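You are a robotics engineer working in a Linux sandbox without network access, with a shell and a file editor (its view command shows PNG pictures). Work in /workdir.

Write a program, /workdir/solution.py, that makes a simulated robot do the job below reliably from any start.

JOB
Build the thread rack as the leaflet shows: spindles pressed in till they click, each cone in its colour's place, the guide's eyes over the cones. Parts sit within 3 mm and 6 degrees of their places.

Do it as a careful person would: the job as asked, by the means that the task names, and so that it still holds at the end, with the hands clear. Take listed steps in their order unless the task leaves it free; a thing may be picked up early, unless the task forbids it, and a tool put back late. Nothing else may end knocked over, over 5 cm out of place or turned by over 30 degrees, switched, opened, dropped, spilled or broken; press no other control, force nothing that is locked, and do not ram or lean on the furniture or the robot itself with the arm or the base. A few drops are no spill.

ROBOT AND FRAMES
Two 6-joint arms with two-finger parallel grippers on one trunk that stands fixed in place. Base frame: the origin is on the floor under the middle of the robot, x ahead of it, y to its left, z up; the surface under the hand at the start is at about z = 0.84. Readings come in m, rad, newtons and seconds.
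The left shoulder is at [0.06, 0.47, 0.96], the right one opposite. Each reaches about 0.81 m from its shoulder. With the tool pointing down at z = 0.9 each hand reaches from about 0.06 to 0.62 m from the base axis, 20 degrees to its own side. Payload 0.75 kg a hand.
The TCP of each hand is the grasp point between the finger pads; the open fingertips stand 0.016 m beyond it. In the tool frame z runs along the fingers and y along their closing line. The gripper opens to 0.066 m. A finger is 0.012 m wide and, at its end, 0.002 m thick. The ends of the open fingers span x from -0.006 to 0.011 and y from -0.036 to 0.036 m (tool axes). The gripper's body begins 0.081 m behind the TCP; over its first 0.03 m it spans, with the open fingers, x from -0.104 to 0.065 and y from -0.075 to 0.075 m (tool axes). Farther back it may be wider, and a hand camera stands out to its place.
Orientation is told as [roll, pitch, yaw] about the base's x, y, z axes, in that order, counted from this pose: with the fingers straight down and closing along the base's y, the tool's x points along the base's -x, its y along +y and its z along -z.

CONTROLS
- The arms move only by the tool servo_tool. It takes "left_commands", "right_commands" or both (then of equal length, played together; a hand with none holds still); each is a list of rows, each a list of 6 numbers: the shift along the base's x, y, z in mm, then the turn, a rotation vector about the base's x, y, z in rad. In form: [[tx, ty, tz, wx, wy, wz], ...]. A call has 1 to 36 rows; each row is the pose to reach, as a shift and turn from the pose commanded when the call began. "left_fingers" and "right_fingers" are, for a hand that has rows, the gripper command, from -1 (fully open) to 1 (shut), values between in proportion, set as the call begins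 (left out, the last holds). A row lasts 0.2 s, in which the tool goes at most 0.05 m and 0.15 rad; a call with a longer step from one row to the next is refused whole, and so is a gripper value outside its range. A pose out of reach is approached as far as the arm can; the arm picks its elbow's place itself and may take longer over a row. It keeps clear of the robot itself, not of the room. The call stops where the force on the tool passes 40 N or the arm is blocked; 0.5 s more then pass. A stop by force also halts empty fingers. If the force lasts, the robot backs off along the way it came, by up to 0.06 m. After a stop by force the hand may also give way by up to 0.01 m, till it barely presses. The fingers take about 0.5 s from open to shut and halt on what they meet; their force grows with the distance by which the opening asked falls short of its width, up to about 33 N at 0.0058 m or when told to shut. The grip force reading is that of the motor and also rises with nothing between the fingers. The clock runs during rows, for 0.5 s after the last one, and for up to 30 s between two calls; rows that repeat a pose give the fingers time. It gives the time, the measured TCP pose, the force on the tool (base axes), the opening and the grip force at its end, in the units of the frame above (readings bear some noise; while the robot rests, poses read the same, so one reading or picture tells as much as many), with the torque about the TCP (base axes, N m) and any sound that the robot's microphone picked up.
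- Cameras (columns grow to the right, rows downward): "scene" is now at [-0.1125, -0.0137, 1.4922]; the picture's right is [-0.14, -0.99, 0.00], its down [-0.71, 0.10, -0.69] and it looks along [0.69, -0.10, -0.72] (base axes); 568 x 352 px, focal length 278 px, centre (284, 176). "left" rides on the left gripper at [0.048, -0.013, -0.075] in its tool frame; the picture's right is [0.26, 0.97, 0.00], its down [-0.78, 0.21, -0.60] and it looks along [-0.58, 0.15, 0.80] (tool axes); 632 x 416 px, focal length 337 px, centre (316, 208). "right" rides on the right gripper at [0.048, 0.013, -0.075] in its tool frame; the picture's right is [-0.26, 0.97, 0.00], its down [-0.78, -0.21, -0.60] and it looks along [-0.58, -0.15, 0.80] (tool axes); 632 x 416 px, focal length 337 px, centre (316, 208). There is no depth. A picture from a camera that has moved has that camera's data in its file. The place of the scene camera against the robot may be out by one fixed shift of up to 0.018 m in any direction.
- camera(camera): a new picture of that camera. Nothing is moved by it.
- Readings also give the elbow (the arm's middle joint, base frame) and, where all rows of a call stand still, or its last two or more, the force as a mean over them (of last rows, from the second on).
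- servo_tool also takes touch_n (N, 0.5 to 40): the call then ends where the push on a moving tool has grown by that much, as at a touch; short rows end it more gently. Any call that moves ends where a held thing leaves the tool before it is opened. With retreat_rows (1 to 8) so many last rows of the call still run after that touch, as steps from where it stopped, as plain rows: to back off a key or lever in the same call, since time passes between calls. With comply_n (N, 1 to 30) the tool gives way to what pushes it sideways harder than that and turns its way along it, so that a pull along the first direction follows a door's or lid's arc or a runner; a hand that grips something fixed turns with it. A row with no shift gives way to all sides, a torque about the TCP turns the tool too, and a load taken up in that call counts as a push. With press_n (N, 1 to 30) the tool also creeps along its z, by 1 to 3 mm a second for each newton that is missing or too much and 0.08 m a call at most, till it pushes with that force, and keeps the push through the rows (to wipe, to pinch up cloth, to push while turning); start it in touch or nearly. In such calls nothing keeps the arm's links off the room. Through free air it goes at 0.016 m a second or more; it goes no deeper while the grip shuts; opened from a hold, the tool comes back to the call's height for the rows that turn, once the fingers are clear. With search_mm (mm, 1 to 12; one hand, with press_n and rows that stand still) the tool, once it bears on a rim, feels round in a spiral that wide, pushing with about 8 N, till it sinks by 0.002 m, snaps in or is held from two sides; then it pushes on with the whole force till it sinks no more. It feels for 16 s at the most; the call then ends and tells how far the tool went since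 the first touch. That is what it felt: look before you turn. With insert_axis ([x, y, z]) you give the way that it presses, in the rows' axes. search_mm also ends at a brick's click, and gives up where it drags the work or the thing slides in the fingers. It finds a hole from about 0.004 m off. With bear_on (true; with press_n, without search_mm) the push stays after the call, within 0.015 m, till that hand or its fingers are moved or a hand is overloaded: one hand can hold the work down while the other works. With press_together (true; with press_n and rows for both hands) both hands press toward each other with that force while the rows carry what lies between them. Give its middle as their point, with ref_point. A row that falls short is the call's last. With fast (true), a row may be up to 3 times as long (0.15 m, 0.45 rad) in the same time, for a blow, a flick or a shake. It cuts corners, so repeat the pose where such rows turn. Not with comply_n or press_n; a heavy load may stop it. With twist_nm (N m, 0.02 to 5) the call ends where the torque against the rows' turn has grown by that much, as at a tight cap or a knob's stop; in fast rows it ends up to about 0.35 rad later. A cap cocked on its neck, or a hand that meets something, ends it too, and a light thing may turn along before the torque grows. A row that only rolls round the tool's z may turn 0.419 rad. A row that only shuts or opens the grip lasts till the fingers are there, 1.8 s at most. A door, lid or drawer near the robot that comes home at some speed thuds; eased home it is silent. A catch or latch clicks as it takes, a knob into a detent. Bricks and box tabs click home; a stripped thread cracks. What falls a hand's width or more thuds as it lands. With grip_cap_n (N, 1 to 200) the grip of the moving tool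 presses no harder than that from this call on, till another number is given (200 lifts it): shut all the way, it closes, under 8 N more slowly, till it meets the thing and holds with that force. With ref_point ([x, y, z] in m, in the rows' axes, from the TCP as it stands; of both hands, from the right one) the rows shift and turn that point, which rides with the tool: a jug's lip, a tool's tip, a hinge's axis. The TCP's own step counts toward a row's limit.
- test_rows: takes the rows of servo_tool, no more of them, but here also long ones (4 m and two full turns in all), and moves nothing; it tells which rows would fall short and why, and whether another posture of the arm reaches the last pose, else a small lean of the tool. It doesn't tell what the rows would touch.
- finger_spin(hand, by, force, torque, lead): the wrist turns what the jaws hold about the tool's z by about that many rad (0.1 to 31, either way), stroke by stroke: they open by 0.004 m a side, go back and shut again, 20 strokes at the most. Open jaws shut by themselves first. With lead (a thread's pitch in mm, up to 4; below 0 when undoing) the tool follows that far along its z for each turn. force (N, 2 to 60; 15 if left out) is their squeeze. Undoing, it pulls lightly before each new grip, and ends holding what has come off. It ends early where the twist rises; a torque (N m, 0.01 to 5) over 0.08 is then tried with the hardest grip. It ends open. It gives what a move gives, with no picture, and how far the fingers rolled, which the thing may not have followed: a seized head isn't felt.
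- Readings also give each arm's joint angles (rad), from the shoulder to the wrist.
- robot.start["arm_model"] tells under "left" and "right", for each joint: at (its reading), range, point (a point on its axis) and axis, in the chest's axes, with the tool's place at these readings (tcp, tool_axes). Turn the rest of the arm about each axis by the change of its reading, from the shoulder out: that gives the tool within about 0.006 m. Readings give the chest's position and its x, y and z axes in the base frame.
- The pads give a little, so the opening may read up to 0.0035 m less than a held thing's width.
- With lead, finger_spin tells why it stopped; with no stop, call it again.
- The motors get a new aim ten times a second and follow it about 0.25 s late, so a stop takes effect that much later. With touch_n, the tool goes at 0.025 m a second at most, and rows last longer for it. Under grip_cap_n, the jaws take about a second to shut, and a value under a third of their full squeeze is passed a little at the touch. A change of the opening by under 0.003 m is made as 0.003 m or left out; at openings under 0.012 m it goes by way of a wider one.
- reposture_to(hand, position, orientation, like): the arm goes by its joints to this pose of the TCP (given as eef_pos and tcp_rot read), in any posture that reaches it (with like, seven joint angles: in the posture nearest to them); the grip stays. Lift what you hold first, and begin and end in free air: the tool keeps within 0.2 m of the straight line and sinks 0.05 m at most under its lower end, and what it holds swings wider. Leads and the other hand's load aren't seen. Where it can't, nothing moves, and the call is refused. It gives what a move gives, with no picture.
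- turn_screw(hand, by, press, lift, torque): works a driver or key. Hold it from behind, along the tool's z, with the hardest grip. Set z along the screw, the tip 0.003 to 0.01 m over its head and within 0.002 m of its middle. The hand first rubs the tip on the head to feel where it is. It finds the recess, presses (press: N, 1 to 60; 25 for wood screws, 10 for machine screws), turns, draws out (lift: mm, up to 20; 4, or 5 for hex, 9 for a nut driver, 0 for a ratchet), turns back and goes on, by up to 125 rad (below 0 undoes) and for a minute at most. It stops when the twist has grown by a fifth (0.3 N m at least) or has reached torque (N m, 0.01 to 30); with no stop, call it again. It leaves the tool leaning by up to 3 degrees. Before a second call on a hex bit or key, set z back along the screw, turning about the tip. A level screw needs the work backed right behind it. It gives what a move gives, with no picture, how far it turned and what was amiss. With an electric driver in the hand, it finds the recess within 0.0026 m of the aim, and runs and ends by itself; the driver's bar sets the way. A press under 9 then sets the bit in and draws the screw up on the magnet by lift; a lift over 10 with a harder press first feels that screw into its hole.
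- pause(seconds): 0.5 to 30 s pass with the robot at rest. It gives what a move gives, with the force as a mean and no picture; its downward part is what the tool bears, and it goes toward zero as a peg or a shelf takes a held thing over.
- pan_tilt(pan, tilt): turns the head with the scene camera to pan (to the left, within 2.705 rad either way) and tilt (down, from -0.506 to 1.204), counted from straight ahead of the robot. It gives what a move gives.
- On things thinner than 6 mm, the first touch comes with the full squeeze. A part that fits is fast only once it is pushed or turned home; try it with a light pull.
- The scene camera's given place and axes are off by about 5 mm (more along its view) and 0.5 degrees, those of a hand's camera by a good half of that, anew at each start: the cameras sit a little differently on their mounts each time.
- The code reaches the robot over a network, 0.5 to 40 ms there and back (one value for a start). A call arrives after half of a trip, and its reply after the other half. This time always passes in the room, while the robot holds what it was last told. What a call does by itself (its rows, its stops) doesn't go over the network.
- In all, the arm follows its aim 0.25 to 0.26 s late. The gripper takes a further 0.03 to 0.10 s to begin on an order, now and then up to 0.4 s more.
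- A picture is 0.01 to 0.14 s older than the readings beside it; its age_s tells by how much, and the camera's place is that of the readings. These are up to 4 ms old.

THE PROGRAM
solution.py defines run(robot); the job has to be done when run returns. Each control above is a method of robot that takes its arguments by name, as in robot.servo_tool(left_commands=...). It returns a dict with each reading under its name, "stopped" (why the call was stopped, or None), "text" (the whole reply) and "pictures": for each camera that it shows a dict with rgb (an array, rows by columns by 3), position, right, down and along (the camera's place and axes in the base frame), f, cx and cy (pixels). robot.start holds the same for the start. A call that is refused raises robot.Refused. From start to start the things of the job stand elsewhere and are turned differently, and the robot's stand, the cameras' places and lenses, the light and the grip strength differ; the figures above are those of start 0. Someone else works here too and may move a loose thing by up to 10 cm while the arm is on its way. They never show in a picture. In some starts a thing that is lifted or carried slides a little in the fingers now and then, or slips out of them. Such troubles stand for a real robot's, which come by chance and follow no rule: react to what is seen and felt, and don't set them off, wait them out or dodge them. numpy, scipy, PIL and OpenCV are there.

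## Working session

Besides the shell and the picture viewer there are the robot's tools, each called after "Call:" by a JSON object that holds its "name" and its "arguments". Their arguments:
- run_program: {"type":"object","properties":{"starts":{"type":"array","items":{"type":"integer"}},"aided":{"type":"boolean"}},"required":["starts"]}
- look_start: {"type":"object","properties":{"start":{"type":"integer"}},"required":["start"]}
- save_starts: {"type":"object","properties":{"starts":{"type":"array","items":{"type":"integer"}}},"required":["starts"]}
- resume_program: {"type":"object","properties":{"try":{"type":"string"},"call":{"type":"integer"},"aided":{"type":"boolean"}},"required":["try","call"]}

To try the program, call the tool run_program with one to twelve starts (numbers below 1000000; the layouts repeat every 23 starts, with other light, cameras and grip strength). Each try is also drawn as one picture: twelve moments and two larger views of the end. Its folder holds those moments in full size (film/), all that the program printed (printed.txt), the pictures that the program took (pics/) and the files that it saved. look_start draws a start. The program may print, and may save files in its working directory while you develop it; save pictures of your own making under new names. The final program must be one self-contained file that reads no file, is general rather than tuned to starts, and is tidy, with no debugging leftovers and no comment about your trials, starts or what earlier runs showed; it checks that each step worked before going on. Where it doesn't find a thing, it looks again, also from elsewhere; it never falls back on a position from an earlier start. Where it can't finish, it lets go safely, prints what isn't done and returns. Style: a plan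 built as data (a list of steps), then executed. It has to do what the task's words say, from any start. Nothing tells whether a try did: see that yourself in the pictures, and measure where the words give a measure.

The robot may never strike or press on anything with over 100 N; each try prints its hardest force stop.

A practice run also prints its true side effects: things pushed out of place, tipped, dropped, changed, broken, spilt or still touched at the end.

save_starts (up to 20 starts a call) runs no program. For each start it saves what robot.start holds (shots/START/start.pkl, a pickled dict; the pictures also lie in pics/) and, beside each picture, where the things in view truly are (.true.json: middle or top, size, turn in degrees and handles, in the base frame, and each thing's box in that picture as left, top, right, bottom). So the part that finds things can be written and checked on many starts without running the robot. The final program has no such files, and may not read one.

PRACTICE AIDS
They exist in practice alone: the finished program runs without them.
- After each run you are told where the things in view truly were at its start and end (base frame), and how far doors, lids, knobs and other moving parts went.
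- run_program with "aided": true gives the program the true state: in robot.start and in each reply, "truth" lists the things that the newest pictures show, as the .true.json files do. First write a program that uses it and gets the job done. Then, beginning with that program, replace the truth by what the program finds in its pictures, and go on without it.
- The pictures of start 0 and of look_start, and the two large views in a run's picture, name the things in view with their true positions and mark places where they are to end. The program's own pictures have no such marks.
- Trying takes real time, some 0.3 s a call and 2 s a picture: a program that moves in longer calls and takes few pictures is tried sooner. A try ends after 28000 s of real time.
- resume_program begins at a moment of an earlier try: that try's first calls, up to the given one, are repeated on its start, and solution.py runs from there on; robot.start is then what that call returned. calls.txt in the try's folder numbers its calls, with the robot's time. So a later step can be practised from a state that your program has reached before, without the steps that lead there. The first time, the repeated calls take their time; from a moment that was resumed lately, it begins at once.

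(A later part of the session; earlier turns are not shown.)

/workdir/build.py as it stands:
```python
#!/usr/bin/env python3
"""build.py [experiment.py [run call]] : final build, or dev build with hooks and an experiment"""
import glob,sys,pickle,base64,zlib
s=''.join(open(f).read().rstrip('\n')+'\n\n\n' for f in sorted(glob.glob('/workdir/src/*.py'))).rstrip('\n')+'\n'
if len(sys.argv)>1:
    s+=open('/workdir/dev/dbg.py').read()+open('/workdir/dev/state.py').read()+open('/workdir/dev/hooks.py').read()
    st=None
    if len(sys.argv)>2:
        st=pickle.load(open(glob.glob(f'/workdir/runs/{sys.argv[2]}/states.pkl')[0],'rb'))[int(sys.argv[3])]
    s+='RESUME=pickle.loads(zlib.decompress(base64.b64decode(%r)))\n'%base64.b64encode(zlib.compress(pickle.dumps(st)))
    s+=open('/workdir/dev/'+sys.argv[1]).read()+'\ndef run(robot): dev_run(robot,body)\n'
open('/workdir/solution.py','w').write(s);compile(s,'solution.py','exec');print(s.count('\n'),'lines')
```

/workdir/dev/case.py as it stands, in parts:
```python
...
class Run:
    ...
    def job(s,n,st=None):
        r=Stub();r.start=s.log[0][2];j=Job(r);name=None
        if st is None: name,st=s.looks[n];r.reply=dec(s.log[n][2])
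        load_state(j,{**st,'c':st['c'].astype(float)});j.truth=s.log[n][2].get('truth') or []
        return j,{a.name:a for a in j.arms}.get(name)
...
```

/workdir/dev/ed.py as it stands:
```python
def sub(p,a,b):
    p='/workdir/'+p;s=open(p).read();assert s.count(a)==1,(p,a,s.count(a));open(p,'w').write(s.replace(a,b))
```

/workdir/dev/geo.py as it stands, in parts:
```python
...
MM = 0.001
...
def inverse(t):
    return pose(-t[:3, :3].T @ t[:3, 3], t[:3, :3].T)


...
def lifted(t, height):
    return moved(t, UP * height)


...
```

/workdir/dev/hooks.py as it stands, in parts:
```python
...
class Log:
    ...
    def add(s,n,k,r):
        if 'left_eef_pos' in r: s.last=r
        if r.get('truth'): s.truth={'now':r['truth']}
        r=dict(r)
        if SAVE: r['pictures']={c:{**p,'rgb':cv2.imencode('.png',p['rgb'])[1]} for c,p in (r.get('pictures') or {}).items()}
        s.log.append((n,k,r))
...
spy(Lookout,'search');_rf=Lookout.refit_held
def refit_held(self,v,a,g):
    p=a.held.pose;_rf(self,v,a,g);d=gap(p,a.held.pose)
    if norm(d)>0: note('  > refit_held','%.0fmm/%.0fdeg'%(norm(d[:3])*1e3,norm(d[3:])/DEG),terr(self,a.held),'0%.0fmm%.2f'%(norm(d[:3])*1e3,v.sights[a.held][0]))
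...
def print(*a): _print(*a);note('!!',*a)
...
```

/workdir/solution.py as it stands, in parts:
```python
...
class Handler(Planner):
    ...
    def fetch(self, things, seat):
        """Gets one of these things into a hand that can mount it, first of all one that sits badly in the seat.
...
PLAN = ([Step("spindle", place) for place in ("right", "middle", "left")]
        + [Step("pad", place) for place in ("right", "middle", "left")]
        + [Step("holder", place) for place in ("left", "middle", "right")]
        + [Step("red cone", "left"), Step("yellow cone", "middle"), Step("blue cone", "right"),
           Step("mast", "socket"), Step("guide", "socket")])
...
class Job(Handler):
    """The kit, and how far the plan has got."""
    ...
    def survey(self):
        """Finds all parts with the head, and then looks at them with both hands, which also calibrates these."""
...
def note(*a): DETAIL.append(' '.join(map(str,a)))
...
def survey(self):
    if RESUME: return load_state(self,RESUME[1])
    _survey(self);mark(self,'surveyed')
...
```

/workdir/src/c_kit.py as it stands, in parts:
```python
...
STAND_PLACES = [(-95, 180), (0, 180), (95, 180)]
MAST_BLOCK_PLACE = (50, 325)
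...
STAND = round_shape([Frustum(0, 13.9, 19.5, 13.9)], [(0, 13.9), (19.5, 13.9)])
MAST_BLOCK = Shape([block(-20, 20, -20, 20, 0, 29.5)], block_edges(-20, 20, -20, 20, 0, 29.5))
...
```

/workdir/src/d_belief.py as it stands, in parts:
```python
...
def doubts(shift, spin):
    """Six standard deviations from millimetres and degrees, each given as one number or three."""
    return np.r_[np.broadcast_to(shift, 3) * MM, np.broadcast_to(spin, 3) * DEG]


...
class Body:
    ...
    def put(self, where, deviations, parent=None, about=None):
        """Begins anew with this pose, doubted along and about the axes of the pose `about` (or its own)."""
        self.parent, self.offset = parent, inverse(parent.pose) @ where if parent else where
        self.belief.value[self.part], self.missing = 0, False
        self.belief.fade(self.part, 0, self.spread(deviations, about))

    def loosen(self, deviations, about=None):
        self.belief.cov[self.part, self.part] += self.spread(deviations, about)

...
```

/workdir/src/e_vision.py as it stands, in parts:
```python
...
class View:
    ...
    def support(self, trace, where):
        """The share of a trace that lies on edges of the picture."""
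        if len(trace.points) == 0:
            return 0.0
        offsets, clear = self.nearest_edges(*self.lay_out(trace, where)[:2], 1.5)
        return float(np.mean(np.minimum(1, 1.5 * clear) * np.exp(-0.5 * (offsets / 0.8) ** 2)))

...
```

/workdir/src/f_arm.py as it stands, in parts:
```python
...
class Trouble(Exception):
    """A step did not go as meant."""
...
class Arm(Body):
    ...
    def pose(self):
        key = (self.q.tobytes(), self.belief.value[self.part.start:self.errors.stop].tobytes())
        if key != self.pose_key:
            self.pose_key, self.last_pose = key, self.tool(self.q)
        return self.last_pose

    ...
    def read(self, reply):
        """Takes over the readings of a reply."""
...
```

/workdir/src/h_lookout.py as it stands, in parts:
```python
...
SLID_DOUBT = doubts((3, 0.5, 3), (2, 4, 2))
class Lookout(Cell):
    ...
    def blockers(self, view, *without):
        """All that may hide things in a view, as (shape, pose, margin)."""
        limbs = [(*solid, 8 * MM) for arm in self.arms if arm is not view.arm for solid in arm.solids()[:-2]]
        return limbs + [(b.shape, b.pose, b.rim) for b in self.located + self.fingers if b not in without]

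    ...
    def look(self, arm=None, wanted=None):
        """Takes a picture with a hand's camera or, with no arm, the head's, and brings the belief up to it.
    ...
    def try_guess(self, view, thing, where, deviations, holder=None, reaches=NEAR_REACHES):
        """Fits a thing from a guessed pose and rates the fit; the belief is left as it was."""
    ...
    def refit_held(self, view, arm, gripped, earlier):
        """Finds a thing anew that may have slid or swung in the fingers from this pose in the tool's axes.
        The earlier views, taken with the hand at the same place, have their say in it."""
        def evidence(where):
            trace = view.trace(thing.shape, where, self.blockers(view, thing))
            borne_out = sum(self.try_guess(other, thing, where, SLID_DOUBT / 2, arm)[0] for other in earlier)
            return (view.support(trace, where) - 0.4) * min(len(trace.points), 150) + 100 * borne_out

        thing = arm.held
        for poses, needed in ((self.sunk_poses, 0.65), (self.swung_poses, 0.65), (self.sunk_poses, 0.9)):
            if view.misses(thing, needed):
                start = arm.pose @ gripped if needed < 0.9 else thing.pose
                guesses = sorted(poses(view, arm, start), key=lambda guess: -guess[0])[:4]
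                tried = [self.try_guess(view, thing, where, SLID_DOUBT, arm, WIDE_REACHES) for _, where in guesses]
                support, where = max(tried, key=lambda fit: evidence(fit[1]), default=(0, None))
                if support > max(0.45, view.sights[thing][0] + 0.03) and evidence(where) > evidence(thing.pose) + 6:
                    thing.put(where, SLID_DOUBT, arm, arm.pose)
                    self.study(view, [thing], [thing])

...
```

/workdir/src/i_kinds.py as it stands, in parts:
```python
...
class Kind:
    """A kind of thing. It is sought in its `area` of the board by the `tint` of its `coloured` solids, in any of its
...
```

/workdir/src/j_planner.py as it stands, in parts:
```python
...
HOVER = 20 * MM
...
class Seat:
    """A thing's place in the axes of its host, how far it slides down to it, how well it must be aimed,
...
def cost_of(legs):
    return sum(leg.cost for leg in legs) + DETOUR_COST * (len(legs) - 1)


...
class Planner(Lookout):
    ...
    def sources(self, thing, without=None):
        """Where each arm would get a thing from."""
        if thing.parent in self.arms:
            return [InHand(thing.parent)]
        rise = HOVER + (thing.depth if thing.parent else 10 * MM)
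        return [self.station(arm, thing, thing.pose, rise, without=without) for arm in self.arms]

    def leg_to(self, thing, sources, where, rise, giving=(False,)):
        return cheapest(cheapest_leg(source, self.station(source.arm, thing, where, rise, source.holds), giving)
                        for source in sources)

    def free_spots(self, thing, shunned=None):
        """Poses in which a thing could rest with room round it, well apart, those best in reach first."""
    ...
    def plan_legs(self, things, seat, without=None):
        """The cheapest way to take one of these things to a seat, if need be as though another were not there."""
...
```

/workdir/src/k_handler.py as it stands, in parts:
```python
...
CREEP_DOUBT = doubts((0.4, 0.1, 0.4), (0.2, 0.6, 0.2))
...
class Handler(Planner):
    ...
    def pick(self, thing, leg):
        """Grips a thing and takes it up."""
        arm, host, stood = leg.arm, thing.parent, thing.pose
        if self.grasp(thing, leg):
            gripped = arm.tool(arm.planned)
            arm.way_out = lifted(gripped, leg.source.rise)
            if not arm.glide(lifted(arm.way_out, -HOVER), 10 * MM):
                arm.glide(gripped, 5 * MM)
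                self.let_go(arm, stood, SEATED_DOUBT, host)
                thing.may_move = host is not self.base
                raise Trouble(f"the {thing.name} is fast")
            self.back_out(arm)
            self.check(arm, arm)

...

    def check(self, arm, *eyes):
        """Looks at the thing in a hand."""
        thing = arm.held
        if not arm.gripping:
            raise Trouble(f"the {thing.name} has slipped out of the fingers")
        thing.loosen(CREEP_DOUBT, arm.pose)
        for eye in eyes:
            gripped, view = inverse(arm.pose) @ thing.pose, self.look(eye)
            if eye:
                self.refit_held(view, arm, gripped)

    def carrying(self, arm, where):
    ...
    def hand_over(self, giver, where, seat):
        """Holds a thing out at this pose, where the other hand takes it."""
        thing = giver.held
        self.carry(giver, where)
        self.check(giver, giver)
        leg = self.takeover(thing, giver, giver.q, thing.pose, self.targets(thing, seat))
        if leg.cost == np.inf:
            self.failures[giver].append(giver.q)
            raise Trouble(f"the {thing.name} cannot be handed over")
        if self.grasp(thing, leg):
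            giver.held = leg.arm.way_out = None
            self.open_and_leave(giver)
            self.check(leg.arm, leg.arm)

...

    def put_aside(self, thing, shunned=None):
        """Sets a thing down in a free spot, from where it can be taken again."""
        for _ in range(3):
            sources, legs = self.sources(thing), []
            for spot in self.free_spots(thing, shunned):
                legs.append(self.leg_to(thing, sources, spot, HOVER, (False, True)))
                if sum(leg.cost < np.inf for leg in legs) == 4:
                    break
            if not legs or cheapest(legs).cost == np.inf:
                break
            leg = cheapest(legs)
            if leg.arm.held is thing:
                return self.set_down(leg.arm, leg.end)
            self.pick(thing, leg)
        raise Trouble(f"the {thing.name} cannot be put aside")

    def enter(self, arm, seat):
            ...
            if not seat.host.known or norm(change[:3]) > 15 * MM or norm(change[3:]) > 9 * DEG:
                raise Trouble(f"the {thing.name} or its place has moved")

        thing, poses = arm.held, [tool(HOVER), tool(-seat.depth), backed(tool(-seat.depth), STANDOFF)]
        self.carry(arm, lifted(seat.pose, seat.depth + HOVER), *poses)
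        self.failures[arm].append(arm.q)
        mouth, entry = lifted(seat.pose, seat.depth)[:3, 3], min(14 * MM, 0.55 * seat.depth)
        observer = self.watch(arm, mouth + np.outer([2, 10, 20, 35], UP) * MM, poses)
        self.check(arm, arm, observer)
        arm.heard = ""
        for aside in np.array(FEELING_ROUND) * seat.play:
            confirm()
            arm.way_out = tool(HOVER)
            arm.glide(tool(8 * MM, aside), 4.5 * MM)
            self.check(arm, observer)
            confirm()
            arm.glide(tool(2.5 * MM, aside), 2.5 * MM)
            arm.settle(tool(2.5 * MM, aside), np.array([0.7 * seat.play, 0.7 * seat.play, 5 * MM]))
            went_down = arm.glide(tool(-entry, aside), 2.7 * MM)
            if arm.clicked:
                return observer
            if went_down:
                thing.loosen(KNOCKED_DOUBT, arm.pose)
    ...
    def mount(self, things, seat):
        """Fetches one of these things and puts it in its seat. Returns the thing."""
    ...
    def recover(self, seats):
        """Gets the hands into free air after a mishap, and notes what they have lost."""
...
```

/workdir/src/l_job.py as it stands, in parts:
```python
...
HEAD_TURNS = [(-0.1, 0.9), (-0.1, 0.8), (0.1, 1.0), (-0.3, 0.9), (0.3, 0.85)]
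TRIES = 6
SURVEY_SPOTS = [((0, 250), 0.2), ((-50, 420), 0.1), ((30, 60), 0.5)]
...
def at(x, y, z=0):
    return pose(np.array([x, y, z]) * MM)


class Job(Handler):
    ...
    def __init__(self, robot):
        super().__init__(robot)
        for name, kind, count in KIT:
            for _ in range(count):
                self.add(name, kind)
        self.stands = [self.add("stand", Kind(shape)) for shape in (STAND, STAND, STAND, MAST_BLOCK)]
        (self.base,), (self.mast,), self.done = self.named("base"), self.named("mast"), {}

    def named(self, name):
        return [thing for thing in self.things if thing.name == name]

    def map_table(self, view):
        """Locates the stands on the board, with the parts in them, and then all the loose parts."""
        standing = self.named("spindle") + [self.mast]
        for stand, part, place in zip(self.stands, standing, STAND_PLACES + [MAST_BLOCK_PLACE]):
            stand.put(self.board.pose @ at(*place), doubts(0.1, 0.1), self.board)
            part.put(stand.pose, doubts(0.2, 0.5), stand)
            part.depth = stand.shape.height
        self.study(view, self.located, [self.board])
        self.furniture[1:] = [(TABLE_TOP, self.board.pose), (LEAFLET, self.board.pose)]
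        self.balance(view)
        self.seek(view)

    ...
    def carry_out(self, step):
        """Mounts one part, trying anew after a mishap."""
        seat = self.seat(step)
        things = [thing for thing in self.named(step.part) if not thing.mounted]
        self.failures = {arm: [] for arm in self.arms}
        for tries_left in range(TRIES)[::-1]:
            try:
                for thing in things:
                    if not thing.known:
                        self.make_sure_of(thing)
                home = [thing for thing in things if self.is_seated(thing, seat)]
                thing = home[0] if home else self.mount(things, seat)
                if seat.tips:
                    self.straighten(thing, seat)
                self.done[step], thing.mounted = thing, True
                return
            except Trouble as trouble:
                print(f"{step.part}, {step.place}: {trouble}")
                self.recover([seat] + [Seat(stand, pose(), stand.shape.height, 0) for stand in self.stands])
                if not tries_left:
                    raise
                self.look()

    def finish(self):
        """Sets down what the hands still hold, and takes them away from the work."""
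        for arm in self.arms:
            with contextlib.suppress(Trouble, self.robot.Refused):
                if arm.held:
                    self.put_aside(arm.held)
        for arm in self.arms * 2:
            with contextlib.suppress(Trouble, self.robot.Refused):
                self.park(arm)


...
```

```bash
cd /workdir && cat > /tmp/e2.py <<'EOF'
exec(open('/workdir/dev/ed.py').read())
sub('src/h_lookout.py','''        The earlier views, taken with the hand at the same place, have their say in it."""
        def evidence(where):
            trace = view.trace(thing.shape, where, self.blockers(view, thing))
            borne_out = sum(self.try_guess(other, thing, where, SLID_DOUBT / 2, arm)[0] for other in earlier)
            return (view.support(trace, where) - 0.4) * min(len(trace.points), 150) + 100 * borne_out
''','''        A good fit in one of the earlier views, taken with the hand at the same place, speaks for a pose too."""
        def evidence(where):
            trace = view.trace(thing.shape, where, self.blockers(view, thing))
            borne_out = max([0.6] + [self.try_guess(other, thing, where, SLID_DOUBT / 2, arm)[0] for other in earlier])
            return (view.support(trace, where) - 0.4) * min(len(trace.points), 150) + 100 * borne_out
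''')
sub('src/k_handler.py','''    def check(self, arm, *eyes):
        """Looks at the thing in a hand."""
        thing = arm.held
        if not arm.gripping:
            raise Trouble(f"the {thing.name} has slipped out of the fingers")
        thing.loosen(CREEP_DOUBT, arm.pose)
        for eye in eyes:
            gripped, view = inverse(arm.pose) @ thing.pose, self.look(eye)
            if eye:
                self.refit_held(view, arm, gripped)
''','''    def check(self, arm, *observers):
        """Looks at the thing in a hand, with that hand's camera and then with those of the observers."""
        thing, views = arm.held, []
        if not arm.gripping:
            raise Trouble(f"the {thing.name} has slipped out of the fingers")
        thing.loosen(CREEP_DOUBT, arm.pose)
        for eye in (arm, *observers):
            gripped, view = inverse(arm.pose) @ thing.pose, self.look(eye)
            if eye:
                self.refit_held(view, arm, gripped, views)
                views.append(view)
''')
import re
s=open('src/k_handler.py').read()
s=s.replace('self.check(arm, arm, observer)','self.check(arm, observer)').replace('self.check(arm, arm)','self.check(arm)').replace('self.check(giver, giver)','self.check(giver)').replace('self.check(leg.arm, leg.arm)','self.check(leg.arm)')
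open('src/k_handler.py','w').write(s)
sub('dev/hooks.py','''def refit_held(self,v,a,g):
    p=a.held.pose;_rf(self,v,a,g)''','''def refit_held(self,v,a,g,e):
    p=a.held.pose;_rf(self,v,a,g,e)''')
EOF
python3 /tmp/e2.py; grep -n "self.check(" src/*.py
cat > /tmp/t1.py <<'EOF'
exec(open('/workdir/dev/case.py').read())
R=Run('040_start128')
for n in (45,112,157):
    j,arm=R.job(n);t=arm.held
    src=j.sources(t);t0=time.time()
    legs=[j.leg_to(t,src,s,HOVER,(False,True)) for s in j.free_spots(t)]
    print(n,len(legs),sum(l.cost<np.inf for l in legs),time.time()-t0)
    for st in j.stands[:3]:
        seat=Seat(st,pose(),st.shape.height,1*MM)
        print('  stand',any(x.parent is st for x in j.things),cost_of(j.plan_legs([t],seat)))
EOF
export OMP_NUM_THREADS=1 OPENBLAS_NUM_THREADS=1; (python3 dev/refits.py 0 > /tmp/r0.txt 2>&1 &  (python3 /tmp/t1.py; python3 dev/refits.py 1 > /tmp/r1.txt 2>&1); wait); cat /tmp/r0.txt /tmp/r1.txt
```

```text
src/k_handler.py:64:            self.check(arm)
src/k_handler.py:118:        self.check(arm)
src/k_handler.py:129:        self.check(giver)
src/k_handler.py:137:            self.check(leg.arm)
src/k_handler.py:205:        self.check(arm, observer)
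src/k_handler.py:211:            self.check(arm, observer)
src/k_handler.py:220:                self.check(arm, observer)
src/k_handler.py:226:            self.check(arm, observer)
src/k_handler.py:274:                self.check(leg.arm)
45 99 0 2.230743408203125
  stand False 2.6438027509128506
  stand True 2.7028936348705965
  stand True 3.3910907983301493
112 99 0 3.198772668838501
  stand False 2.5164063064924695
  stand False 2.583943913159871
  stand True 4.396813102039333
157 99 0 2.623853921890259
  stand False 2.4199267379845075
  stand False 2.426221427126947
  stand False 2.494540312572633
034_start60 66 own 65 spindle 0.48/58 before [-1  0 -4] old [-1  0  4] new [-1  0 -4] 3.4s
034_start60 72 own 65 spindle 0.60/79 before [ 1 -1  8] old [ 1 -1  0] new [ 1 -1  0] 3.3s
036_start78 58 own 57 spindle 0.65/80 before [0 0 9] old [0 0 2] new [0 0 9] 1.3s
036_start78 137 own 136 spindle 0.57/56 before [  2  -1 -22] old [ 1  0 -2] new [ 1  0 -2] 2.3s
036_start93 755 own 754 mast 0.86/102 before [0 0 0] old [ 0  1 13] new [0 0 0] 1.4s
036_start93 761 own 760 mast 0.80/105 before [0 0 0] old [ 1  1 -7] new [0 0 0] 1.3s
036_start93 764 own 760 mast 0.72/104 before [ 1  1 -6] old [1 0 1] new [1 0 1] 1.7s
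034_start73 71 own 66 spindle 0.81/32 before [-1  0  1] old [ 1  0 -6] new [ 1  0 -6] 1.2s
034_start73 110 own 109 spindle 0.64/49 before [ 0 -1 -4] old [1 0 1] new [1 0 1] 3.1s
036_start72 125 own 124 spindle 0.59/79 before [ 0 -1  5] old [ 0 -1 12] new [ 0 -1  4] 2.4s
036_start80 747 own 746 mast 0.75/102 before [0 1 2] old [ 0  1 17] new [0 1 2] 1.0s
036_start80 753 own 752 mast 0.73/105 before [0 0 2] old [ 0  0 -5] new [ 0 -1  1] 1.4s
036_start80 772 own 771 mast 0.77/102 before [0 0 1] old [ 0  0 14] new [0 0 1] 1.4s
036_start80 794 own 793 mast 0.76/100 before [0 0 1] old [ 0  0 17] new [0 0 1] 1.1s
037_start71 140 own 134 spindle 0.67/106 before [0 0 6] old [0 0 0] new [0 0 0] 1.5s
040_start128 46 own 45 spindle 0.66/91 before [0 0 1] old [  0   0 -18] new [0 0 1] 1.9s
```

```bash
cd /workdir && cat > /tmp/e3.py <<'EOF'
exec(open('/workdir/dev/ed.py').read())
sub('src/l_job.py','''        self.stands = [self.add("stand", Kind(shape)) for shape in (STAND, STAND, STAND, MAST_BLOCK)]
        (self.base,), (self.mast,), self.done = self.named("base"), self.named("mast"), {}
''','''        (self.base,), (self.mast,), self.done = self.named("base"), self.named("mast"), {}
        self.stands = {rod: Seat(self.add("stand", Kind(shape)), pose(), shape.height, 1 * MM)
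                       for rod, shape in zip(self.named("spindle") + [self.mast], 3 * [STAND] + [MAST_BLOCK])}
''')
sub('src/l_job.py','''        standing = self.named("spindle") + [self.mast]
        for stand, part, place in zip(self.stands, standing, STAND_PLACES + [MAST_BLOCK_PLACE]):
            stand.put(self.board.pose @ at(*place), doubts(0.1, 0.1), self.board)
            part.put(stand.pose, doubts(0.2, 0.5), stand)
            part.depth = stand.shape.height
''','''        for (rod, stand), place in zip(self.stands.items(), STAND_PLACES + [MAST_BLOCK_PLACE]):
            stand.host.put(self.board.pose @ at(*place), doubts(0.1, 0.1), self.board)
            rod.put(stand.pose, doubts(0.2, 0.5), stand.host)
            rod.depth = stand.depth
''')
sub('src/l_job.py','''                self.recover([seat] + [Seat(stand, pose(), stand.shape.height, 0) for stand in self.stands])
''','''                self.recover([seat, *self.stands.values()])
''')
sub('src/l_job.py','''    def finish(self):
        """Sets down what the hands still hold, and takes them away from the work."""
        for arm in self.arms:
            with contextlib.suppress(Trouble, self.robot.Refused):
                if arm.held:
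                    self.put_aside(arm.held)
''','''    def put_away(self, thing):
        """Sets a thing down in a free spot. A rod, which cannot always be laid flat, goes back in its stand."""
        try:
            if thing in self.stands:
                self.mount([thing], self.stands[thing])
            else:
                self.put_aside(thing)
        except Trouble as trouble:
            print(f"Putting away: {trouble}")
            self.recover(self.stands.values())

    def finish(self):
        """Puts away what the hands still hold, and takes them from the work."""
        for arm in self.arms * 3:
            with contextlib.suppress(Trouble, self.robot.Refused):
                if arm.held:
                    self.put_away(arm.held)
''')
sub('src/l_job.py','TRIES = 6','TRIES = 8')
EOF
python3 /tmp/e3.py; grep -n "stands" src/*.py dev/*.py | cut -c1-160; head -c 1500 runs/039_start123/calls.txt; grep -n -i "stop\|40 N" runs/039_start123/calls.txt | head; ls runs/039_start123 runs/039_start123/pics | head -30
```

```text
src/g_cell.py:2:# The work cell: what stands where, and how the arms get about in it
src/h_lookout.py:191:        """(pixel, stances, worth) where a thing of this kind may be: its colour is there, or a rod stands out."""
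src/j_planner.py:28:        """The level shift that brings a thing to where this seat is when the host stands upright."""
src/l_job.py:38:        self.stands = {rod: Seat(self.add("stand", Kind(shape)), pose(), shape.height, 1 * MM)
src/l_job.py:45:        """Locates the stands on the board, with the parts in them, and then all the loose parts."""
src/l_job.py:46:        for (rod, stand), place in zip(self.stands.items(), STAND_PLACES + [MAST_BLOCK_PLACE]):
src/l_job.py:117:                self.recover([seat, *self.stands.values()])
src/l_job.py:125:            if thing in self.stands:
src/l_job.py:126:                self.mount([thing], self.stands[thing])
src/l_job.py:131:            self.recover(self.stands.values())
dev/tw.py:10:    for stand,part,place in zip(j.stands,j.spindles+[j.mast],STAND_PLACES+[MAST_BLOCK_PLACE]):
1 0.7 s reposture_to
2 2.5 s servo_tool
3 5.2 s servo_tool
4 5.9 s reposture_to
5 7.8 s servo_tool
6 12.3 s servo_tool
7 13.4 s pan_tilt
8 13.4 s camera
9 35.7 s servo_tool
10 38.4 s servo_tool
11 38.4 s camera
12 44.3 s servo_tool
13 44.3 s camera
14 48.4 s servo_tool
15 48.4 s camera
16 54.4 s servo_tool
17 54.4 s camera
18 57.9 s servo_tool
19 57.9 s camera
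20 61.3 s servo_tool
21 61.3 s camera
22 62.4 s camera
23 76.9 s servo_tool
24 77.6 s servo_tool
25 83.0 s servo_tool
26 87.9 s servo_tool
27 92.6 s servo_tool
28 96.8 s servo_tool
29 96.8 s camera
30 98.8 s servo_tool
31 98.8 s camera
32 101.0 s servo_tool
33 101.9 s servo_tool
34 102.6 s servo_tool
35 103.3 s servo_tool
36 104.0 s servo_tool
37 105.5 s servo_tool
38 106.2 s servo_tool
39 106.9 s servo_tool
40 108.0 s servo_tool
41 108.0 s camera
42 115.7 s servo_tool
43 122.1 s servo_tool
44 122.1 s camera
45 124.5 s camera
46 126.3 s servo_tool
47 127.0 s servo_tool
48 127.7 s servo_tool
49 127.7 s camera
50 129.1 s servo_tool
51 129.8 s servo_tool
52 130.6 s servo_tool
53 131.2 s servo_tool
54 131.9 s servo_tool
55 132.7 s servo_tool
56 133.4 s servo_tool
57 133.4 s camera
58 136.8 s camera
59 138.5 s servo_tool
60 139.4 s servo_tool
61 140.3 s servo_tool
62 141.2 s servo_tool
63 142.2 s servo_tool
64 143.7 s servo_tool
65 145.6 s servo_tool
66 145.6 s camera
67 146.9 s camera
68 160.9 s camera
69 169.8 s servo_tool
70 173.8 s servo_tool
71 173.8 s camera
72 193.4 s servo_tool
73 193.4 s camera
74 195.6 s servo_toolruns/039_start123:
calls.txt
film
film.png
pics
printed.txt
solution.py

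runs/039_start123/pics:
000_left.json
000_left.png
000_right.json
000_right.png
000_scene.json
000_scene.png
010_scene.json
010_scene.png
014_left.json
014_left.png
017_left.json
017_left.png
019_left.json
019_left.png
022_right.json
022_right.png
024_right.json
024_right.png
027_right.json
027_right.png
028_scene.json
```

```bash
cd /workdir && cat > dev/x12.py <<'EOF'
def body(robot):
    job=Job(robot);job.survey()
    for step in (PLAN[0],PLAN[-2]):
        job.fetch(job.named(step.part),job.seat(step))
        note('fetched',step)
        job.finish()
        print(step.part,'held after finish:',[a.held and a.held.name for a in job.arms])
        job.look()
EOF
./build.py x12.py && tail -12 solution.py
```

```text
2605 lines
real_run=run
RESUME=pickle.loads(zlib.decompress(base64.b64decode(b'eJxrYPHTAwAC2gEB')))
def body(robot):
    job=Job(robot);job.survey()
    for step in (PLAN[0],PLAN[-2]):
        job.fetch(job.named(step.part),job.seat(step))
        note('fetched',step)
        job.finish()
        print(step.part,'held after finish:',[a.held and a.held.name for a in job.arms])
        job.look()

def run(robot): dev_run(robot,body)
```

Call:
{"name": "run_program", "arguments": {"starts": [128,123,60,71], "aided": true}}

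```text
start 128: the program ran to its end; ended at 317 s after 157 calls; force stops 0; side effects: none; picture: runs/041_start128/film.png
truly, at the start (base frame, m): cone pad middle [0.368, 0.303, 0.844], turned -176.0 degrees; cone holder middle [0.335, -0.305, 0.869], turned -70.0 degrees; cone pad middle [0.358, 0.211, 0.855], turned -168.0 degrees; cone holder middle [0.402, -0.252, 0.869], turned 25.0 degrees; cone pad middle [0.51, 0.099, 0.855], turned -142.0 degrees; cone holder middle [0.578, -0.341, 0.869], turned 171.0 degrees; cone of thread middle [0.555, -0.42, 0.904], turned -90.0 degrees; cone of thread middle [0.354, -0.587, 0.862], turned 180.0 degrees; cone of thread middle [0.324, -0.397, 0.904], turned -165.0 degrees; square mast middle [0.51, 0.185, 0.951], turned -90.0 degrees; thread guide middle [0.363, -0.111, 0.862], turned -104.0 degrees; spindle middle [0.365, 0.04, 0.896], turned -90.0 degrees; spindle middle [0.46, 0.04, 0.896], turned -90.0 degrees; spindle middle [0.555, 0.04, 0.896], turned -90.0 degrees; thread kit board middle [0.46, -0.14, 0.86], turned -90.0 degrees; thread rack base middle [0.525, -0.14, 0.873], turned -90.0 degrees
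truly, at the end (base frame, m): cone pad middle [0.368, 0.303, 0.844], turned -176.0 degrees; cone holder middle [0.335, -0.305, 0.869], turned -70.0 degrees; cone pad middle [0.358, 0.211, 0.855], turned -168.0 degrees; cone holder middle [0.402, -0.252, 0.869], turned 25.0 degrees; cone pad middle [0.51, 0.099, 0.855], turned -142.0 degrees; cone holder middle [0.578, -0.341, 0.869], turned 171.0 degrees; cone of thread middle [0.555, -0.42, 0.904], turned -90.0 degrees; cone of thread middle [0.354, -0.587, 0.862], turned 180.0 degrees; cone of thread middle [0.324, -0.397, 0.904], turned -165.0 degrees; square mast middle [0.51, 0.185, 0.951], turned 90.0 degrees; thread guide middle [0.363, -0.111, 0.862], turned -104.0 degrees; spindle middle [0.365, 0.041, 0.896], turned -92.0 degrees; spindle middle [0.46, 0.04, 0.896], turned -90.0 degrees; spindle middle [0.555, 0.04, 0.896], turned -90.0 degrees
spindle held after finish: [None, None]
mast held after finish: [None, None]
calls 158 pics 40 t 317.3 real 668

start 123: the program ran to its end; ended at 256 s after 115 calls; force stops 0; side effects: ts mast is still touched; picture: runs/041_start123/film.png
truly, at the start (base frame, m): cone pad middle [0.4, 0.246, 0.855], turned -156.0 degrees; cone holder middle [0.494, -0.251, 0.869], turned -162.0 degrees; cone pad middle [0.591, 0.358, 0.844], turned -147.0 degrees; cone holder middle [0.371, -0.174, 0.869], turned 19.0 degrees; cone pad middle [0.662, 0.222, 0.855], turned 132.0 degrees; cone holder middle [0.623, -0.211, 0.869], turned -29.0 degrees; cone of thread middle [0.605, -0.32, 0.904], turned -90.0 degrees; cone of thread middle [0.383, -0.321, 0.904], turned -107.0 degrees; cone of thread middle [0.406, -0.48, 0.862], turned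 -157.0 degrees; square mast middle [0.56, 0.285, 0.951], turned -90.0 degrees; thread guide middle [0.424, -0.04, 0.862], turned -90.0 degrees; spindle middle [0.415, 0.14, 0.896], turned -90.0 degrees; spindle middle [0.51, 0.14, 0.896], turned -90.0 degrees; spindle middle [0.605, 0.14, 0.896], turned -90.0 degrees; thread kit board middle [0.51, -0.04, 0.86], turned -90.0 degrees; thread rack base middle [0.575, -0.04, 0.873], turned -90.0 degrees
truly, at the end (base frame, m): cone pad middle [0.4, 0.246, 0.855], turned -156.0 degrees; cone holder middle [0.494, -0.251, 0.869], turned -162.0 degrees; cone pad middle [0.591, 0.358, 0.844], turned -147.0 degrees; cone holder middle [0.371, -0.174, 0.869], turned 20.0 degrees; cone pad middle [0.662, 0.222, 0.855], turned 132.0 degrees; cone holder middle [0.623, -0.211, 0.869], turned -29.0 degrees; cone of thread middle [0.605, -0.32, 0.904], turned -90.0 degrees; cone of thread middle [0.383, -0.321, 0.904], turned -107.0 degrees; cone of thread middle [0.406, -0.48, 0.862], turned -157.0 degrees; square mast middle [0.429, -0.531, 1.243], turned -155.0 degrees; thread guide middle [0.424, -0.04, 0.862], turned -90.0 degrees; spindle middle [0.415, 0.14, 0.896], turned -87.0 degrees; spindle middle [0.51, 0.14, 0.896], turned -90.0 degrees; spindle middle [0.605, 0.14, 0.896], turned -90.0 degrees
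spindle held after finish: [None, None]
Putting away: no hand can take the mast to its place
Putting away: no hand can take the mast to its place
Putting away: no hand can take the mast to its place
mast held after finish: [None, 'mast']
calls 116 pics 27 t 256.4 real 520

start 60: the program ran to its end; ended at 327 s after 130 calls; force stops 0; side effects: ts mast is still touched; picture: runs/041_start60/film.png
truly, at the start (base frame, m): cone pad middle [0.499, 0.237, 0.855], turned 14.0 degrees; cone holder middle [0.419, -0.196, 0.869], turned -11.0 degrees; cone pad middle [0.502, 0.352, 0.844], turned 98.0 degrees; cone holder middle [0.361, -0.176, 0.869], turned -96.0 degrees; cone pad middle [0.38, 0.288, 0.855], turned 132.0 degrees; cone holder middle [0.477, -0.217, 0.869], turned 175.0 degrees; cone of thread middle [0.405, -0.398, 0.904], turned -31.0 degrees; cone of thread middle [0.428, -0.309, 0.904], turned 99.0 degrees; cone of thread middle [0.51, -0.32, 0.904], turned -90.0 degrees; square mast middle [0.56, 0.285, 0.951], turned -90.0 degrees; thread guide middle [0.424, -0.04, 0.862], turned -90.0 degrees; spindle middle [0.415, 0.14, 0.896], turned -90.0 degrees; spindle middle [0.51, 0.14, 0.896], turned -90.0 degrees; spindle middle [0.605, 0.14, 0.896], turned -90.0 degrees; thread kit board middle [0.51, -0.04, 0.86], turned -90.0 degrees; thread rack base middle [0.575, -0.04, 0.873], turned -90.0 degrees
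truly, at the end (base frame, m): cone pad middle [0.499, 0.237, 0.855], turned 14.0 degrees; cone holder middle [0.419, -0.196, 0.869], turned -11.0 degrees; cone pad middle [0.502, 0.352, 0.844], turned 98.0 degrees; cone holder middle [0.361, -0.176, 0.869], turned -96.0 degrees; cone pad middle [0.38, 0.288, 0.855], turned 132.0 degrees; cone holder middle [0.477, -0.217, 0.869], turned 175.0 degrees; cone of thread middle [0.405, -0.398, 0.904], turned -31.0 degrees; cone of thread middle [0.428, -0.309, 0.904], turned 99.0 degrees; cone of thread middle [0.51, -0.32, 0.904], turned -90.0 degrees; square mast middle [0.428, -0.536, 1.257], turned -157.0 degrees; thread guide middle [0.424, -0.04, 0.862], turned -90.0 degrees; spindle middle [0.414, 0.14, 0.896], turned -87.0 degrees; spindle middle [0.51, 0.14, 0.896], turned -90.0 degrees; spindle middle [0.605, 0.14, 0.896], turned -90.0 degrees
spindle held after finish: [None, None]
Putting away: no hand can take the mast to its place
Putting away: no hand can take the mast to its place
Putting away: no hand can take the mast to its place
mast held after finish: [None, 'mast']
calls 131 pics 31 t 327.0 real 670

start 71: the program ran to its end; ended at 330 s after 163 calls; force stops 0; side effects: none; picture: runs/041_start71/film.png
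truly, at the start (base frame, m): cone pad middle [0.461, 0.111, 0.855], turned 117.0 degrees; cone holder middle [0.39, -0.353, 0.869], turned -2.0 degrees; cone pad middle [0.543, 0.266, 0.844], turned -25.0 degrees; cone holder middle [0.479, -0.3, 0.869], turned -10.0 degrees; cone pad middle [0.358, 0.156, 0.855], turned 153.0 degrees; cone holder middle [0.575, -0.33, 0.869], turned 135.0 degrees; cone of thread middle [0.605, -0.42, 0.904], turned -90.0 degrees; cone of thread middle [0.374, -0.459, 0.904], turned 167.0 degrees; cone of thread middle [0.51, -0.42, 0.904], turned -90.0 degrees; square mast middle [0.56, 0.185, 0.951], turned -90.0 degrees; thread guide middle [0.424, -0.14, 0.862], turned -90.0 degrees; spindle middle [0.415, 0.04, 0.896], turned -90.0 degrees; spindle middle [0.51, 0.04, 0.896], turned -90.0 degrees; spindle middle [0.605, 0.04, 0.896], turned -90.0 degrees; thread kit board middle [0.51, -0.14, 0.86], turned -90.0 degrees; thread rack base middle [0.575, -0.14, 0.873], turned -90.0 degrees
truly, at the end (base frame, m): cone pad middle [0.461, 0.111, 0.855], turned 117.0 degrees; cone holder middle [0.39, -0.353, 0.869], turned -2.0 degrees; cone pad middle [0.543, 0.266, 0.844], turned -25.0 degrees; cone holder middle [0.479, -0.3, 0.869], turned -10.0 degrees; cone pad middle [0.358, 0.156, 0.855], turned 153.0 degrees; cone holder middle [0.575, -0.33, 0.869], turned 135.0 degrees; cone of thread middle [0.605, -0.42, 0.904], turned -90.0 degrees; cone of thread middle [0.374, -0.459, 0.904], turned 167.0 degrees; cone of thread middle [0.51, -0.42, 0.904], turned -90.0 degrees; square mast middle [0.56, 0.186, 0.951], turned -180.0 degrees; thread guide middle [0.424, -0.14, 0.862], turned -90.0 degrees; spindle middle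 [0.415, 0.04, 0.896], turned -89.0 degrees; spindle middle [0.51, 0.04, 0.896], turned -90.0 degrees; spindle middle [0.605, 0.04, 0.896], turned -90.0 degrees
spindle held after finish: [None, None]
mast held after finish: [None, None]
calls 164 pics 40 t 329.6 real 695
```

```bash
cd /workdir && cat > /tmp/e4.py <<'EOF'
exec(open('/workdir/dev/ed.py').read())
s=open('src/l_job.py').read()
a=s.index('    def put_away(self');b=s.index('        for arm in self.arms * 2:')
s=s[:a]+'''    def finish(self):
        """Sets down what the hands still hold, as low as the fingers allow, and takes them away from the work."""
        for arm, drop in itertools.product(self.arms, np.array([0, 5, 10, 15]) * MM):
            with contextlib.suppress(Trouble, self.robot.Refused):
                if arm.held:
                    self.put_aside(arm.held, drop=drop)
'''+s[b:]
open('src/l_job.py','w').write(s)
sub('src/k_handler.py','''    def put_aside(self, thing, shunned=None):
        """Sets a thing down in a free spot, from where it can be taken again."""''','''    def put_aside(self, thing, shunned=None, drop=0.0):
        """Sets a thing down in a free spot, from where it can be taken again, or lets go this far above one."""''')
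sub('src/k_handler.py','''legs.append(self.leg_to(thing, sources, spot, HOVER, (False, True)))''','''legs.append(self.leg_to(thing, sources, lifted(spot, drop), HOVER, (False, True)))''')
EOF
python3 /tmp/e4.py; tail -28 src/l_job.py; ./build.py x12.py
```

```text
                print(f"{step.part}, {step.place}: {trouble}")
                self.recover([seat, *self.stands.values()])
                if not tries_left:
                    raise
                self.look()

    def finish(self):
        """Sets down what the hands still hold, as low as the fingers allow, and takes them away from the work."""
        for arm, drop in itertools.product(self.arms, np.array([0, 5, 10, 15]) * MM):
            with contextlib.suppress(Trouble, self.robot.Refused):
                if arm.held:
                    self.put_aside(arm.held, drop=drop)
        for arm in self.arms * 2:
            with contextlib.suppress(Trouble, self.robot.Refused):
                self.park(arm)


def run(robot):
    job = Job(robot)
    try:
        job.survey()
        for step in itertools.islice(iter(job.next_step, None), len(PLAN) + TRIES):
            job.carry_out(step)
    except (Trouble, robot.Refused) as trouble:
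        print(f"Giving up: {trouble}")
    job.finish()
    undone = [f"{step.part} ({step.place})" for step in PLAN if step not in job.done]
    print("Not done: " + ", ".join(undone) if undone else "The thread rack is built.")
2594 lines
```

Call:
{"name": "run_program", "arguments": {"starts": [128,123,60,71], "aided": true}}

```text
start 128: the program ran to its end; ended at 225 s after 102 calls; force stops 0; side effects: none; picture: runs/042_start128/film.png
truly, at the start (base frame, m): cone pad middle [0.368, 0.303, 0.844], turned -176.0 degrees; cone holder middle [0.335, -0.305, 0.869], turned -70.0 degrees; cone pad middle [0.358, 0.211, 0.855], turned -168.0 degrees; cone holder middle [0.402, -0.252, 0.869], turned 25.0 degrees; cone pad middle [0.51, 0.099, 0.855], turned -142.0 degrees; cone holder middle [0.578, -0.341, 0.869], turned 171.0 degrees; cone of thread middle [0.555, -0.42, 0.904], turned -90.0 degrees; cone of thread middle [0.354, -0.587, 0.862], turned 180.0 degrees; cone of thread middle [0.324, -0.397, 0.904], turned -165.0 degrees; square mast middle [0.51, 0.185, 0.951], turned -90.0 degrees; thread guide middle [0.363, -0.111, 0.862], turned -104.0 degrees; spindle middle [0.365, 0.04, 0.896], turned -90.0 degrees; spindle middle [0.46, 0.04, 0.896], turned -90.0 degrees; spindle middle [0.555, 0.04, 0.896], turned -90.0 degrees; thread kit board middle [0.46, -0.14, 0.86], turned -90.0 degrees; thread rack base middle [0.525, -0.14, 0.873], turned -90.0 degrees
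truly, at the end (base frame, m): cone pad middle [0.368, 0.303, 0.844], turned -176.0 degrees; cone holder middle [0.335, -0.305, 0.869], turned -70.0 degrees; cone pad middle [0.358, 0.211, 0.855], turned -168.0 degrees; cone holder middle [0.402, -0.252, 0.869], turned 25.0 degrees; cone pad middle [0.51, 0.099, 0.855], turned -142.0 degrees; cone holder middle [0.578, -0.341, 0.869], turned 171.0 degrees; cone of thread middle [0.555, -0.42, 0.904], turned -90.0 degrees; cone of thread middle [0.354, -0.587, 0.862], turned 180.0 degrees; cone of thread middle [0.324, -0.397, 0.904], turned -165.0 degrees; square mast middle [0.402, 0.005, 0.857], turned 90.0 degrees; thread guide middle [0.363, -0.111, 0.862], turned -104.0 degrees; spindle middle [0.34, 0.115, 0.856], turned -2.0 degrees; spindle middle [0.46, 0.04, 0.896], turned -90.0 degrees; spindle middle [0.555, 0.04, 0.896], turned -90.0 degrees
spindle held after finish: [None, None]
mast held after finish: [None, None]
calls 103 pics 23 t 224.8 real 490

start 123: the program ran to its end; ended at 195 s after 81 calls; force stops 0; side effects: ts mast is still touched; picture: runs/042_start123/film.png
truly, at the start (base frame, m): cone pad middle [0.4, 0.246, 0.855], turned -156.0 degrees; cone holder middle [0.494, -0.251, 0.869], turned -162.0 degrees; cone pad middle [0.591, 0.358, 0.844], turned -147.0 degrees; cone holder middle [0.371, -0.174, 0.869], turned 19.0 degrees; cone pad middle [0.662, 0.222, 0.855], turned 132.0 degrees; cone holder middle [0.623, -0.211, 0.869], turned -29.0 degrees; cone of thread middle [0.605, -0.32, 0.904], turned -90.0 degrees; cone of thread middle [0.383, -0.321, 0.904], turned -107.0 degrees; cone of thread middle [0.406, -0.48, 0.862], turned -157.0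 degrees; square mast middle [0.56, 0.285, 0.951], turned -90.0 degrees; thread guide middle [0.424, -0.04, 0.862], turned -90.0 degrees; spindle middle [0.415, 0.14, 0.896], turned -90.0 degrees; spindle middle [0.51, 0.14, 0.896], turned -90.0 degrees; spindle middle [0.605, 0.14, 0.896], turned -90.0 degrees; thread kit board middle [0.51, -0.04, 0.86], turned -90.0 degrees; thread rack base middle [0.575, -0.04, 0.873], turned -90.0 degrees
truly, at the end (base frame, m): cone pad middle [0.4, 0.246, 0.855], turned -156.0 degrees; cone holder middle [0.494, -0.251, 0.869], turned -162.0 degrees; cone pad middle [0.591, 0.358, 0.844], turned -147.0 degrees; cone holder middle [0.371, -0.174, 0.869], turned 19.0 degrees; cone pad middle [0.662, 0.222, 0.855], turned 132.0 degrees; cone holder middle [0.623, -0.211, 0.869], turned -29.0 degrees; cone of thread middle [0.605, -0.32, 0.904], turned -90.0 degrees; cone of thread middle [0.383, -0.321, 0.904], turned -107.0 degrees; cone of thread middle [0.406, -0.48, 0.862], turned -157.0 degrees; square mast middle [0.471, -0.064, 1.082], turned -90.0 degrees; thread guide middle [0.424, -0.04, 0.862], turned -90.0 degrees; spindle middle [0.396, 0.122, 0.856], turned 0.0 degrees; spindle middle [0.51, 0.14, 0.896], turned -90.0 degrees; spindle middle [0.605, 0.14, 0.896], turned -90.0 degrees; thread kit board middle [0.51, -0.04, 0.86], turned -90.0 degrees; thread rack base middle [0.575, -0.04, 0.873], turned -90.0 degrees
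spindle held after finish: [None, 'spindle']
Traceback (most recent call last):
  File "solution.py", line 2534, in dev_run
    try: body(L)
         ~~~~^^^
  File "solution.py", line 2588, in body
    job.fetch(job.named(step.part),job.seat(step))
    ~~~~~~~~~^^^^^^^^^^^^^^^^^^^^^^^^^^^^^^^^^^^^^
  File "solution.py", line 2151, in fetch
    self.clear_the_way(thing, seat)
    ~~~~~~~~~~~~~~~~~~^^^^^^^^^^^^^
  File "solution.py", line 2555, in g
    t0=time.time();r=f(self,*a,**k);note('  >',name,'#%d'%(len(self.robot.log)-1),'%.1fs'%(time.time()-t0),text(self,r,*a))
                     ~^^^^^^^^^^^^^
  File "solution.py", line 2171, in clear_the_way
    raise Trouble(f"no hand can take the {thing.name} to its place")
<run_path>.Trouble: no hand can take the mast to its place

calls 82 pics 18 t 194.8 real 356

start 60: the program ran to its end; ended at 268 s after 97 calls; force stops 0; side effects: none; picture: runs/042_start60/film.png
truly, at the start (base frame, m): cone pad middle [0.499, 0.237, 0.855], turned 14.0 degrees; cone holder middle [0.419, -0.196, 0.869], turned -11.0 degrees; cone pad middle [0.502, 0.352, 0.844], turned 98.0 degrees; cone holder middle [0.361, -0.176, 0.869], turned -96.0 degrees; cone pad middle [0.38, 0.288, 0.855], turned 132.0 degrees; cone holder middle [0.477, -0.217, 0.869], turned 175.0 degrees; cone of thread middle [0.405, -0.398, 0.904], turned -31.0 degrees; cone of thread middle [0.428, -0.309, 0.904], turned 99.0 degrees; cone of thread middle [0.51, -0.32, 0.904], turned -90.0 degrees; square mast middle [0.56, 0.285, 0.951], turned -90.0 degrees; thread guide middle [0.424, -0.04, 0.862], turned -90.0 degrees; spindle middle [0.415, 0.14, 0.896], turned -90.0 degrees; spindle middle [0.51, 0.14, 0.896],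 turned -90.0 degrees; spindle middle [0.605, 0.14, 0.896], turned -90.0 degrees; thread kit board middle [0.51, -0.04, 0.86], turned -90.0 degrees; thread rack base middle [0.575, -0.04, 0.873], turned -90.0 degrees
truly, at the end (base frame, m): cone pad middle [0.499, 0.237, 0.855], turned 14.0 degrees; cone holder middle [0.419, -0.196, 0.869], turned -11.0 degrees; cone pad middle [0.502, 0.352, 0.844], turned 98.0 degrees; cone holder middle [0.361, -0.176, 0.869], turned -96.0 degrees; cone pad middle [0.38, 0.288, 0.855], turned 132.0 degrees; cone holder middle [0.477, -0.217, 0.869], turned 175.0 degrees; cone of thread middle [0.405, -0.398, 0.904], turned -31.0 degrees; cone of thread middle [0.428, -0.309, 0.904], turned 99.0 degrees; cone of thread middle [0.51, -0.32, 0.904], turned -90.0 degrees; square mast middle [0.428, -0.257, 0.857], turned -14.0 degrees; thread guide middle [0.424, -0.04, 0.862], turned -90.0 degrees; spindle middle [0.633, -0.289, 0.856], turned 180.0 degrees; spindle middle [0.51, 0.14, 0.896], turned -90.0 degrees; spindle middle [0.605, 0.14, 0.896], turned -90.0 degrees
spindle held after finish: [None, None]
mast held after finish: [None, None]
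calls 98 pics 23 t 268.4 real 556

start 71: the program ran to its end; ended at 236 s after 100 calls; force stops 0; side effects: none; picture: runs/042_start71/film.png
truly, at the start (base frame, m): cone pad middle [0.461, 0.111, 0.855], turned 117.0 degrees; cone holder middle [0.39, -0.353, 0.869], turned -2.0 degrees; cone pad middle [0.543, 0.266, 0.844], turned -25.0 degrees; cone holder middle [0.479, -0.3, 0.869], turned -10.0 degrees; cone pad middle [0.358, 0.156, 0.855], turned 153.0 degrees; cone holder middle [0.575, -0.33, 0.869], turned 135.0 degrees; cone of thread middle [0.605, -0.42, 0.904], turned -90.0 degrees; cone of thread middle [0.374, -0.459, 0.904], turned 167.0 degrees; cone of thread middle [0.51, -0.42, 0.904], turned -90.0 degrees; square mast middle [0.56, 0.185, 0.951], turned -90.0 degrees; thread guide middle [0.424, -0.14, 0.862], turned -90.0 degrees; spindle middle [0.415, 0.04, 0.896], turned -90.0 degrees; spindle middle [0.51, 0.04, 0.896], turned -90.0 degrees; spindle middle [0.605, 0.04, 0.896], turned -90.0 degrees; thread kit board middle [0.51, -0.14, 0.86], turned -90.0 degrees; thread rack base middle [0.575, -0.14, 0.873], turned -90.0 degrees
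truly, at the end (base frame, m): cone pad middle [0.461, 0.111, 0.855], turned 117.0 degrees; cone holder middle [0.39, -0.353, 0.869], turned -2.0 degrees; cone pad middle [0.543, 0.266, 0.844], turned -25.0 degrees; cone holder middle [0.479, -0.3, 0.869], turned -10.0 degrees; cone pad middle [0.358, 0.156, 0.855], turned 153.0 degrees; cone holder middle [0.575, -0.33, 0.869], turned 135.0 degrees; cone of thread middle [0.605, -0.42, 0.904], turned -90.0 degrees; cone of thread middle [0.374, -0.459, 0.904], turned 167.0 degrees; cone of thread middle [0.51, -0.42, 0.904], turned -90.0 degrees; square mast middle [0.425, 0.064, 0.857], turned 90.0 degrees; thread guide middle [0.424, -0.14, 0.862], turned -90.0 degrees; spindle middle [0.389, 0.007, 0.856], turned 0.0 degrees; spindle middle [0.51, 0.04, 0.896], turned -90.0 degrees; spindle middle [0.605, 0.04, 0.896], turned -90.0 degrees
spindle held after finish: [None, None]
mast held after finish: [None, None]
calls 101 pics 23 t 235.6 real 501
```

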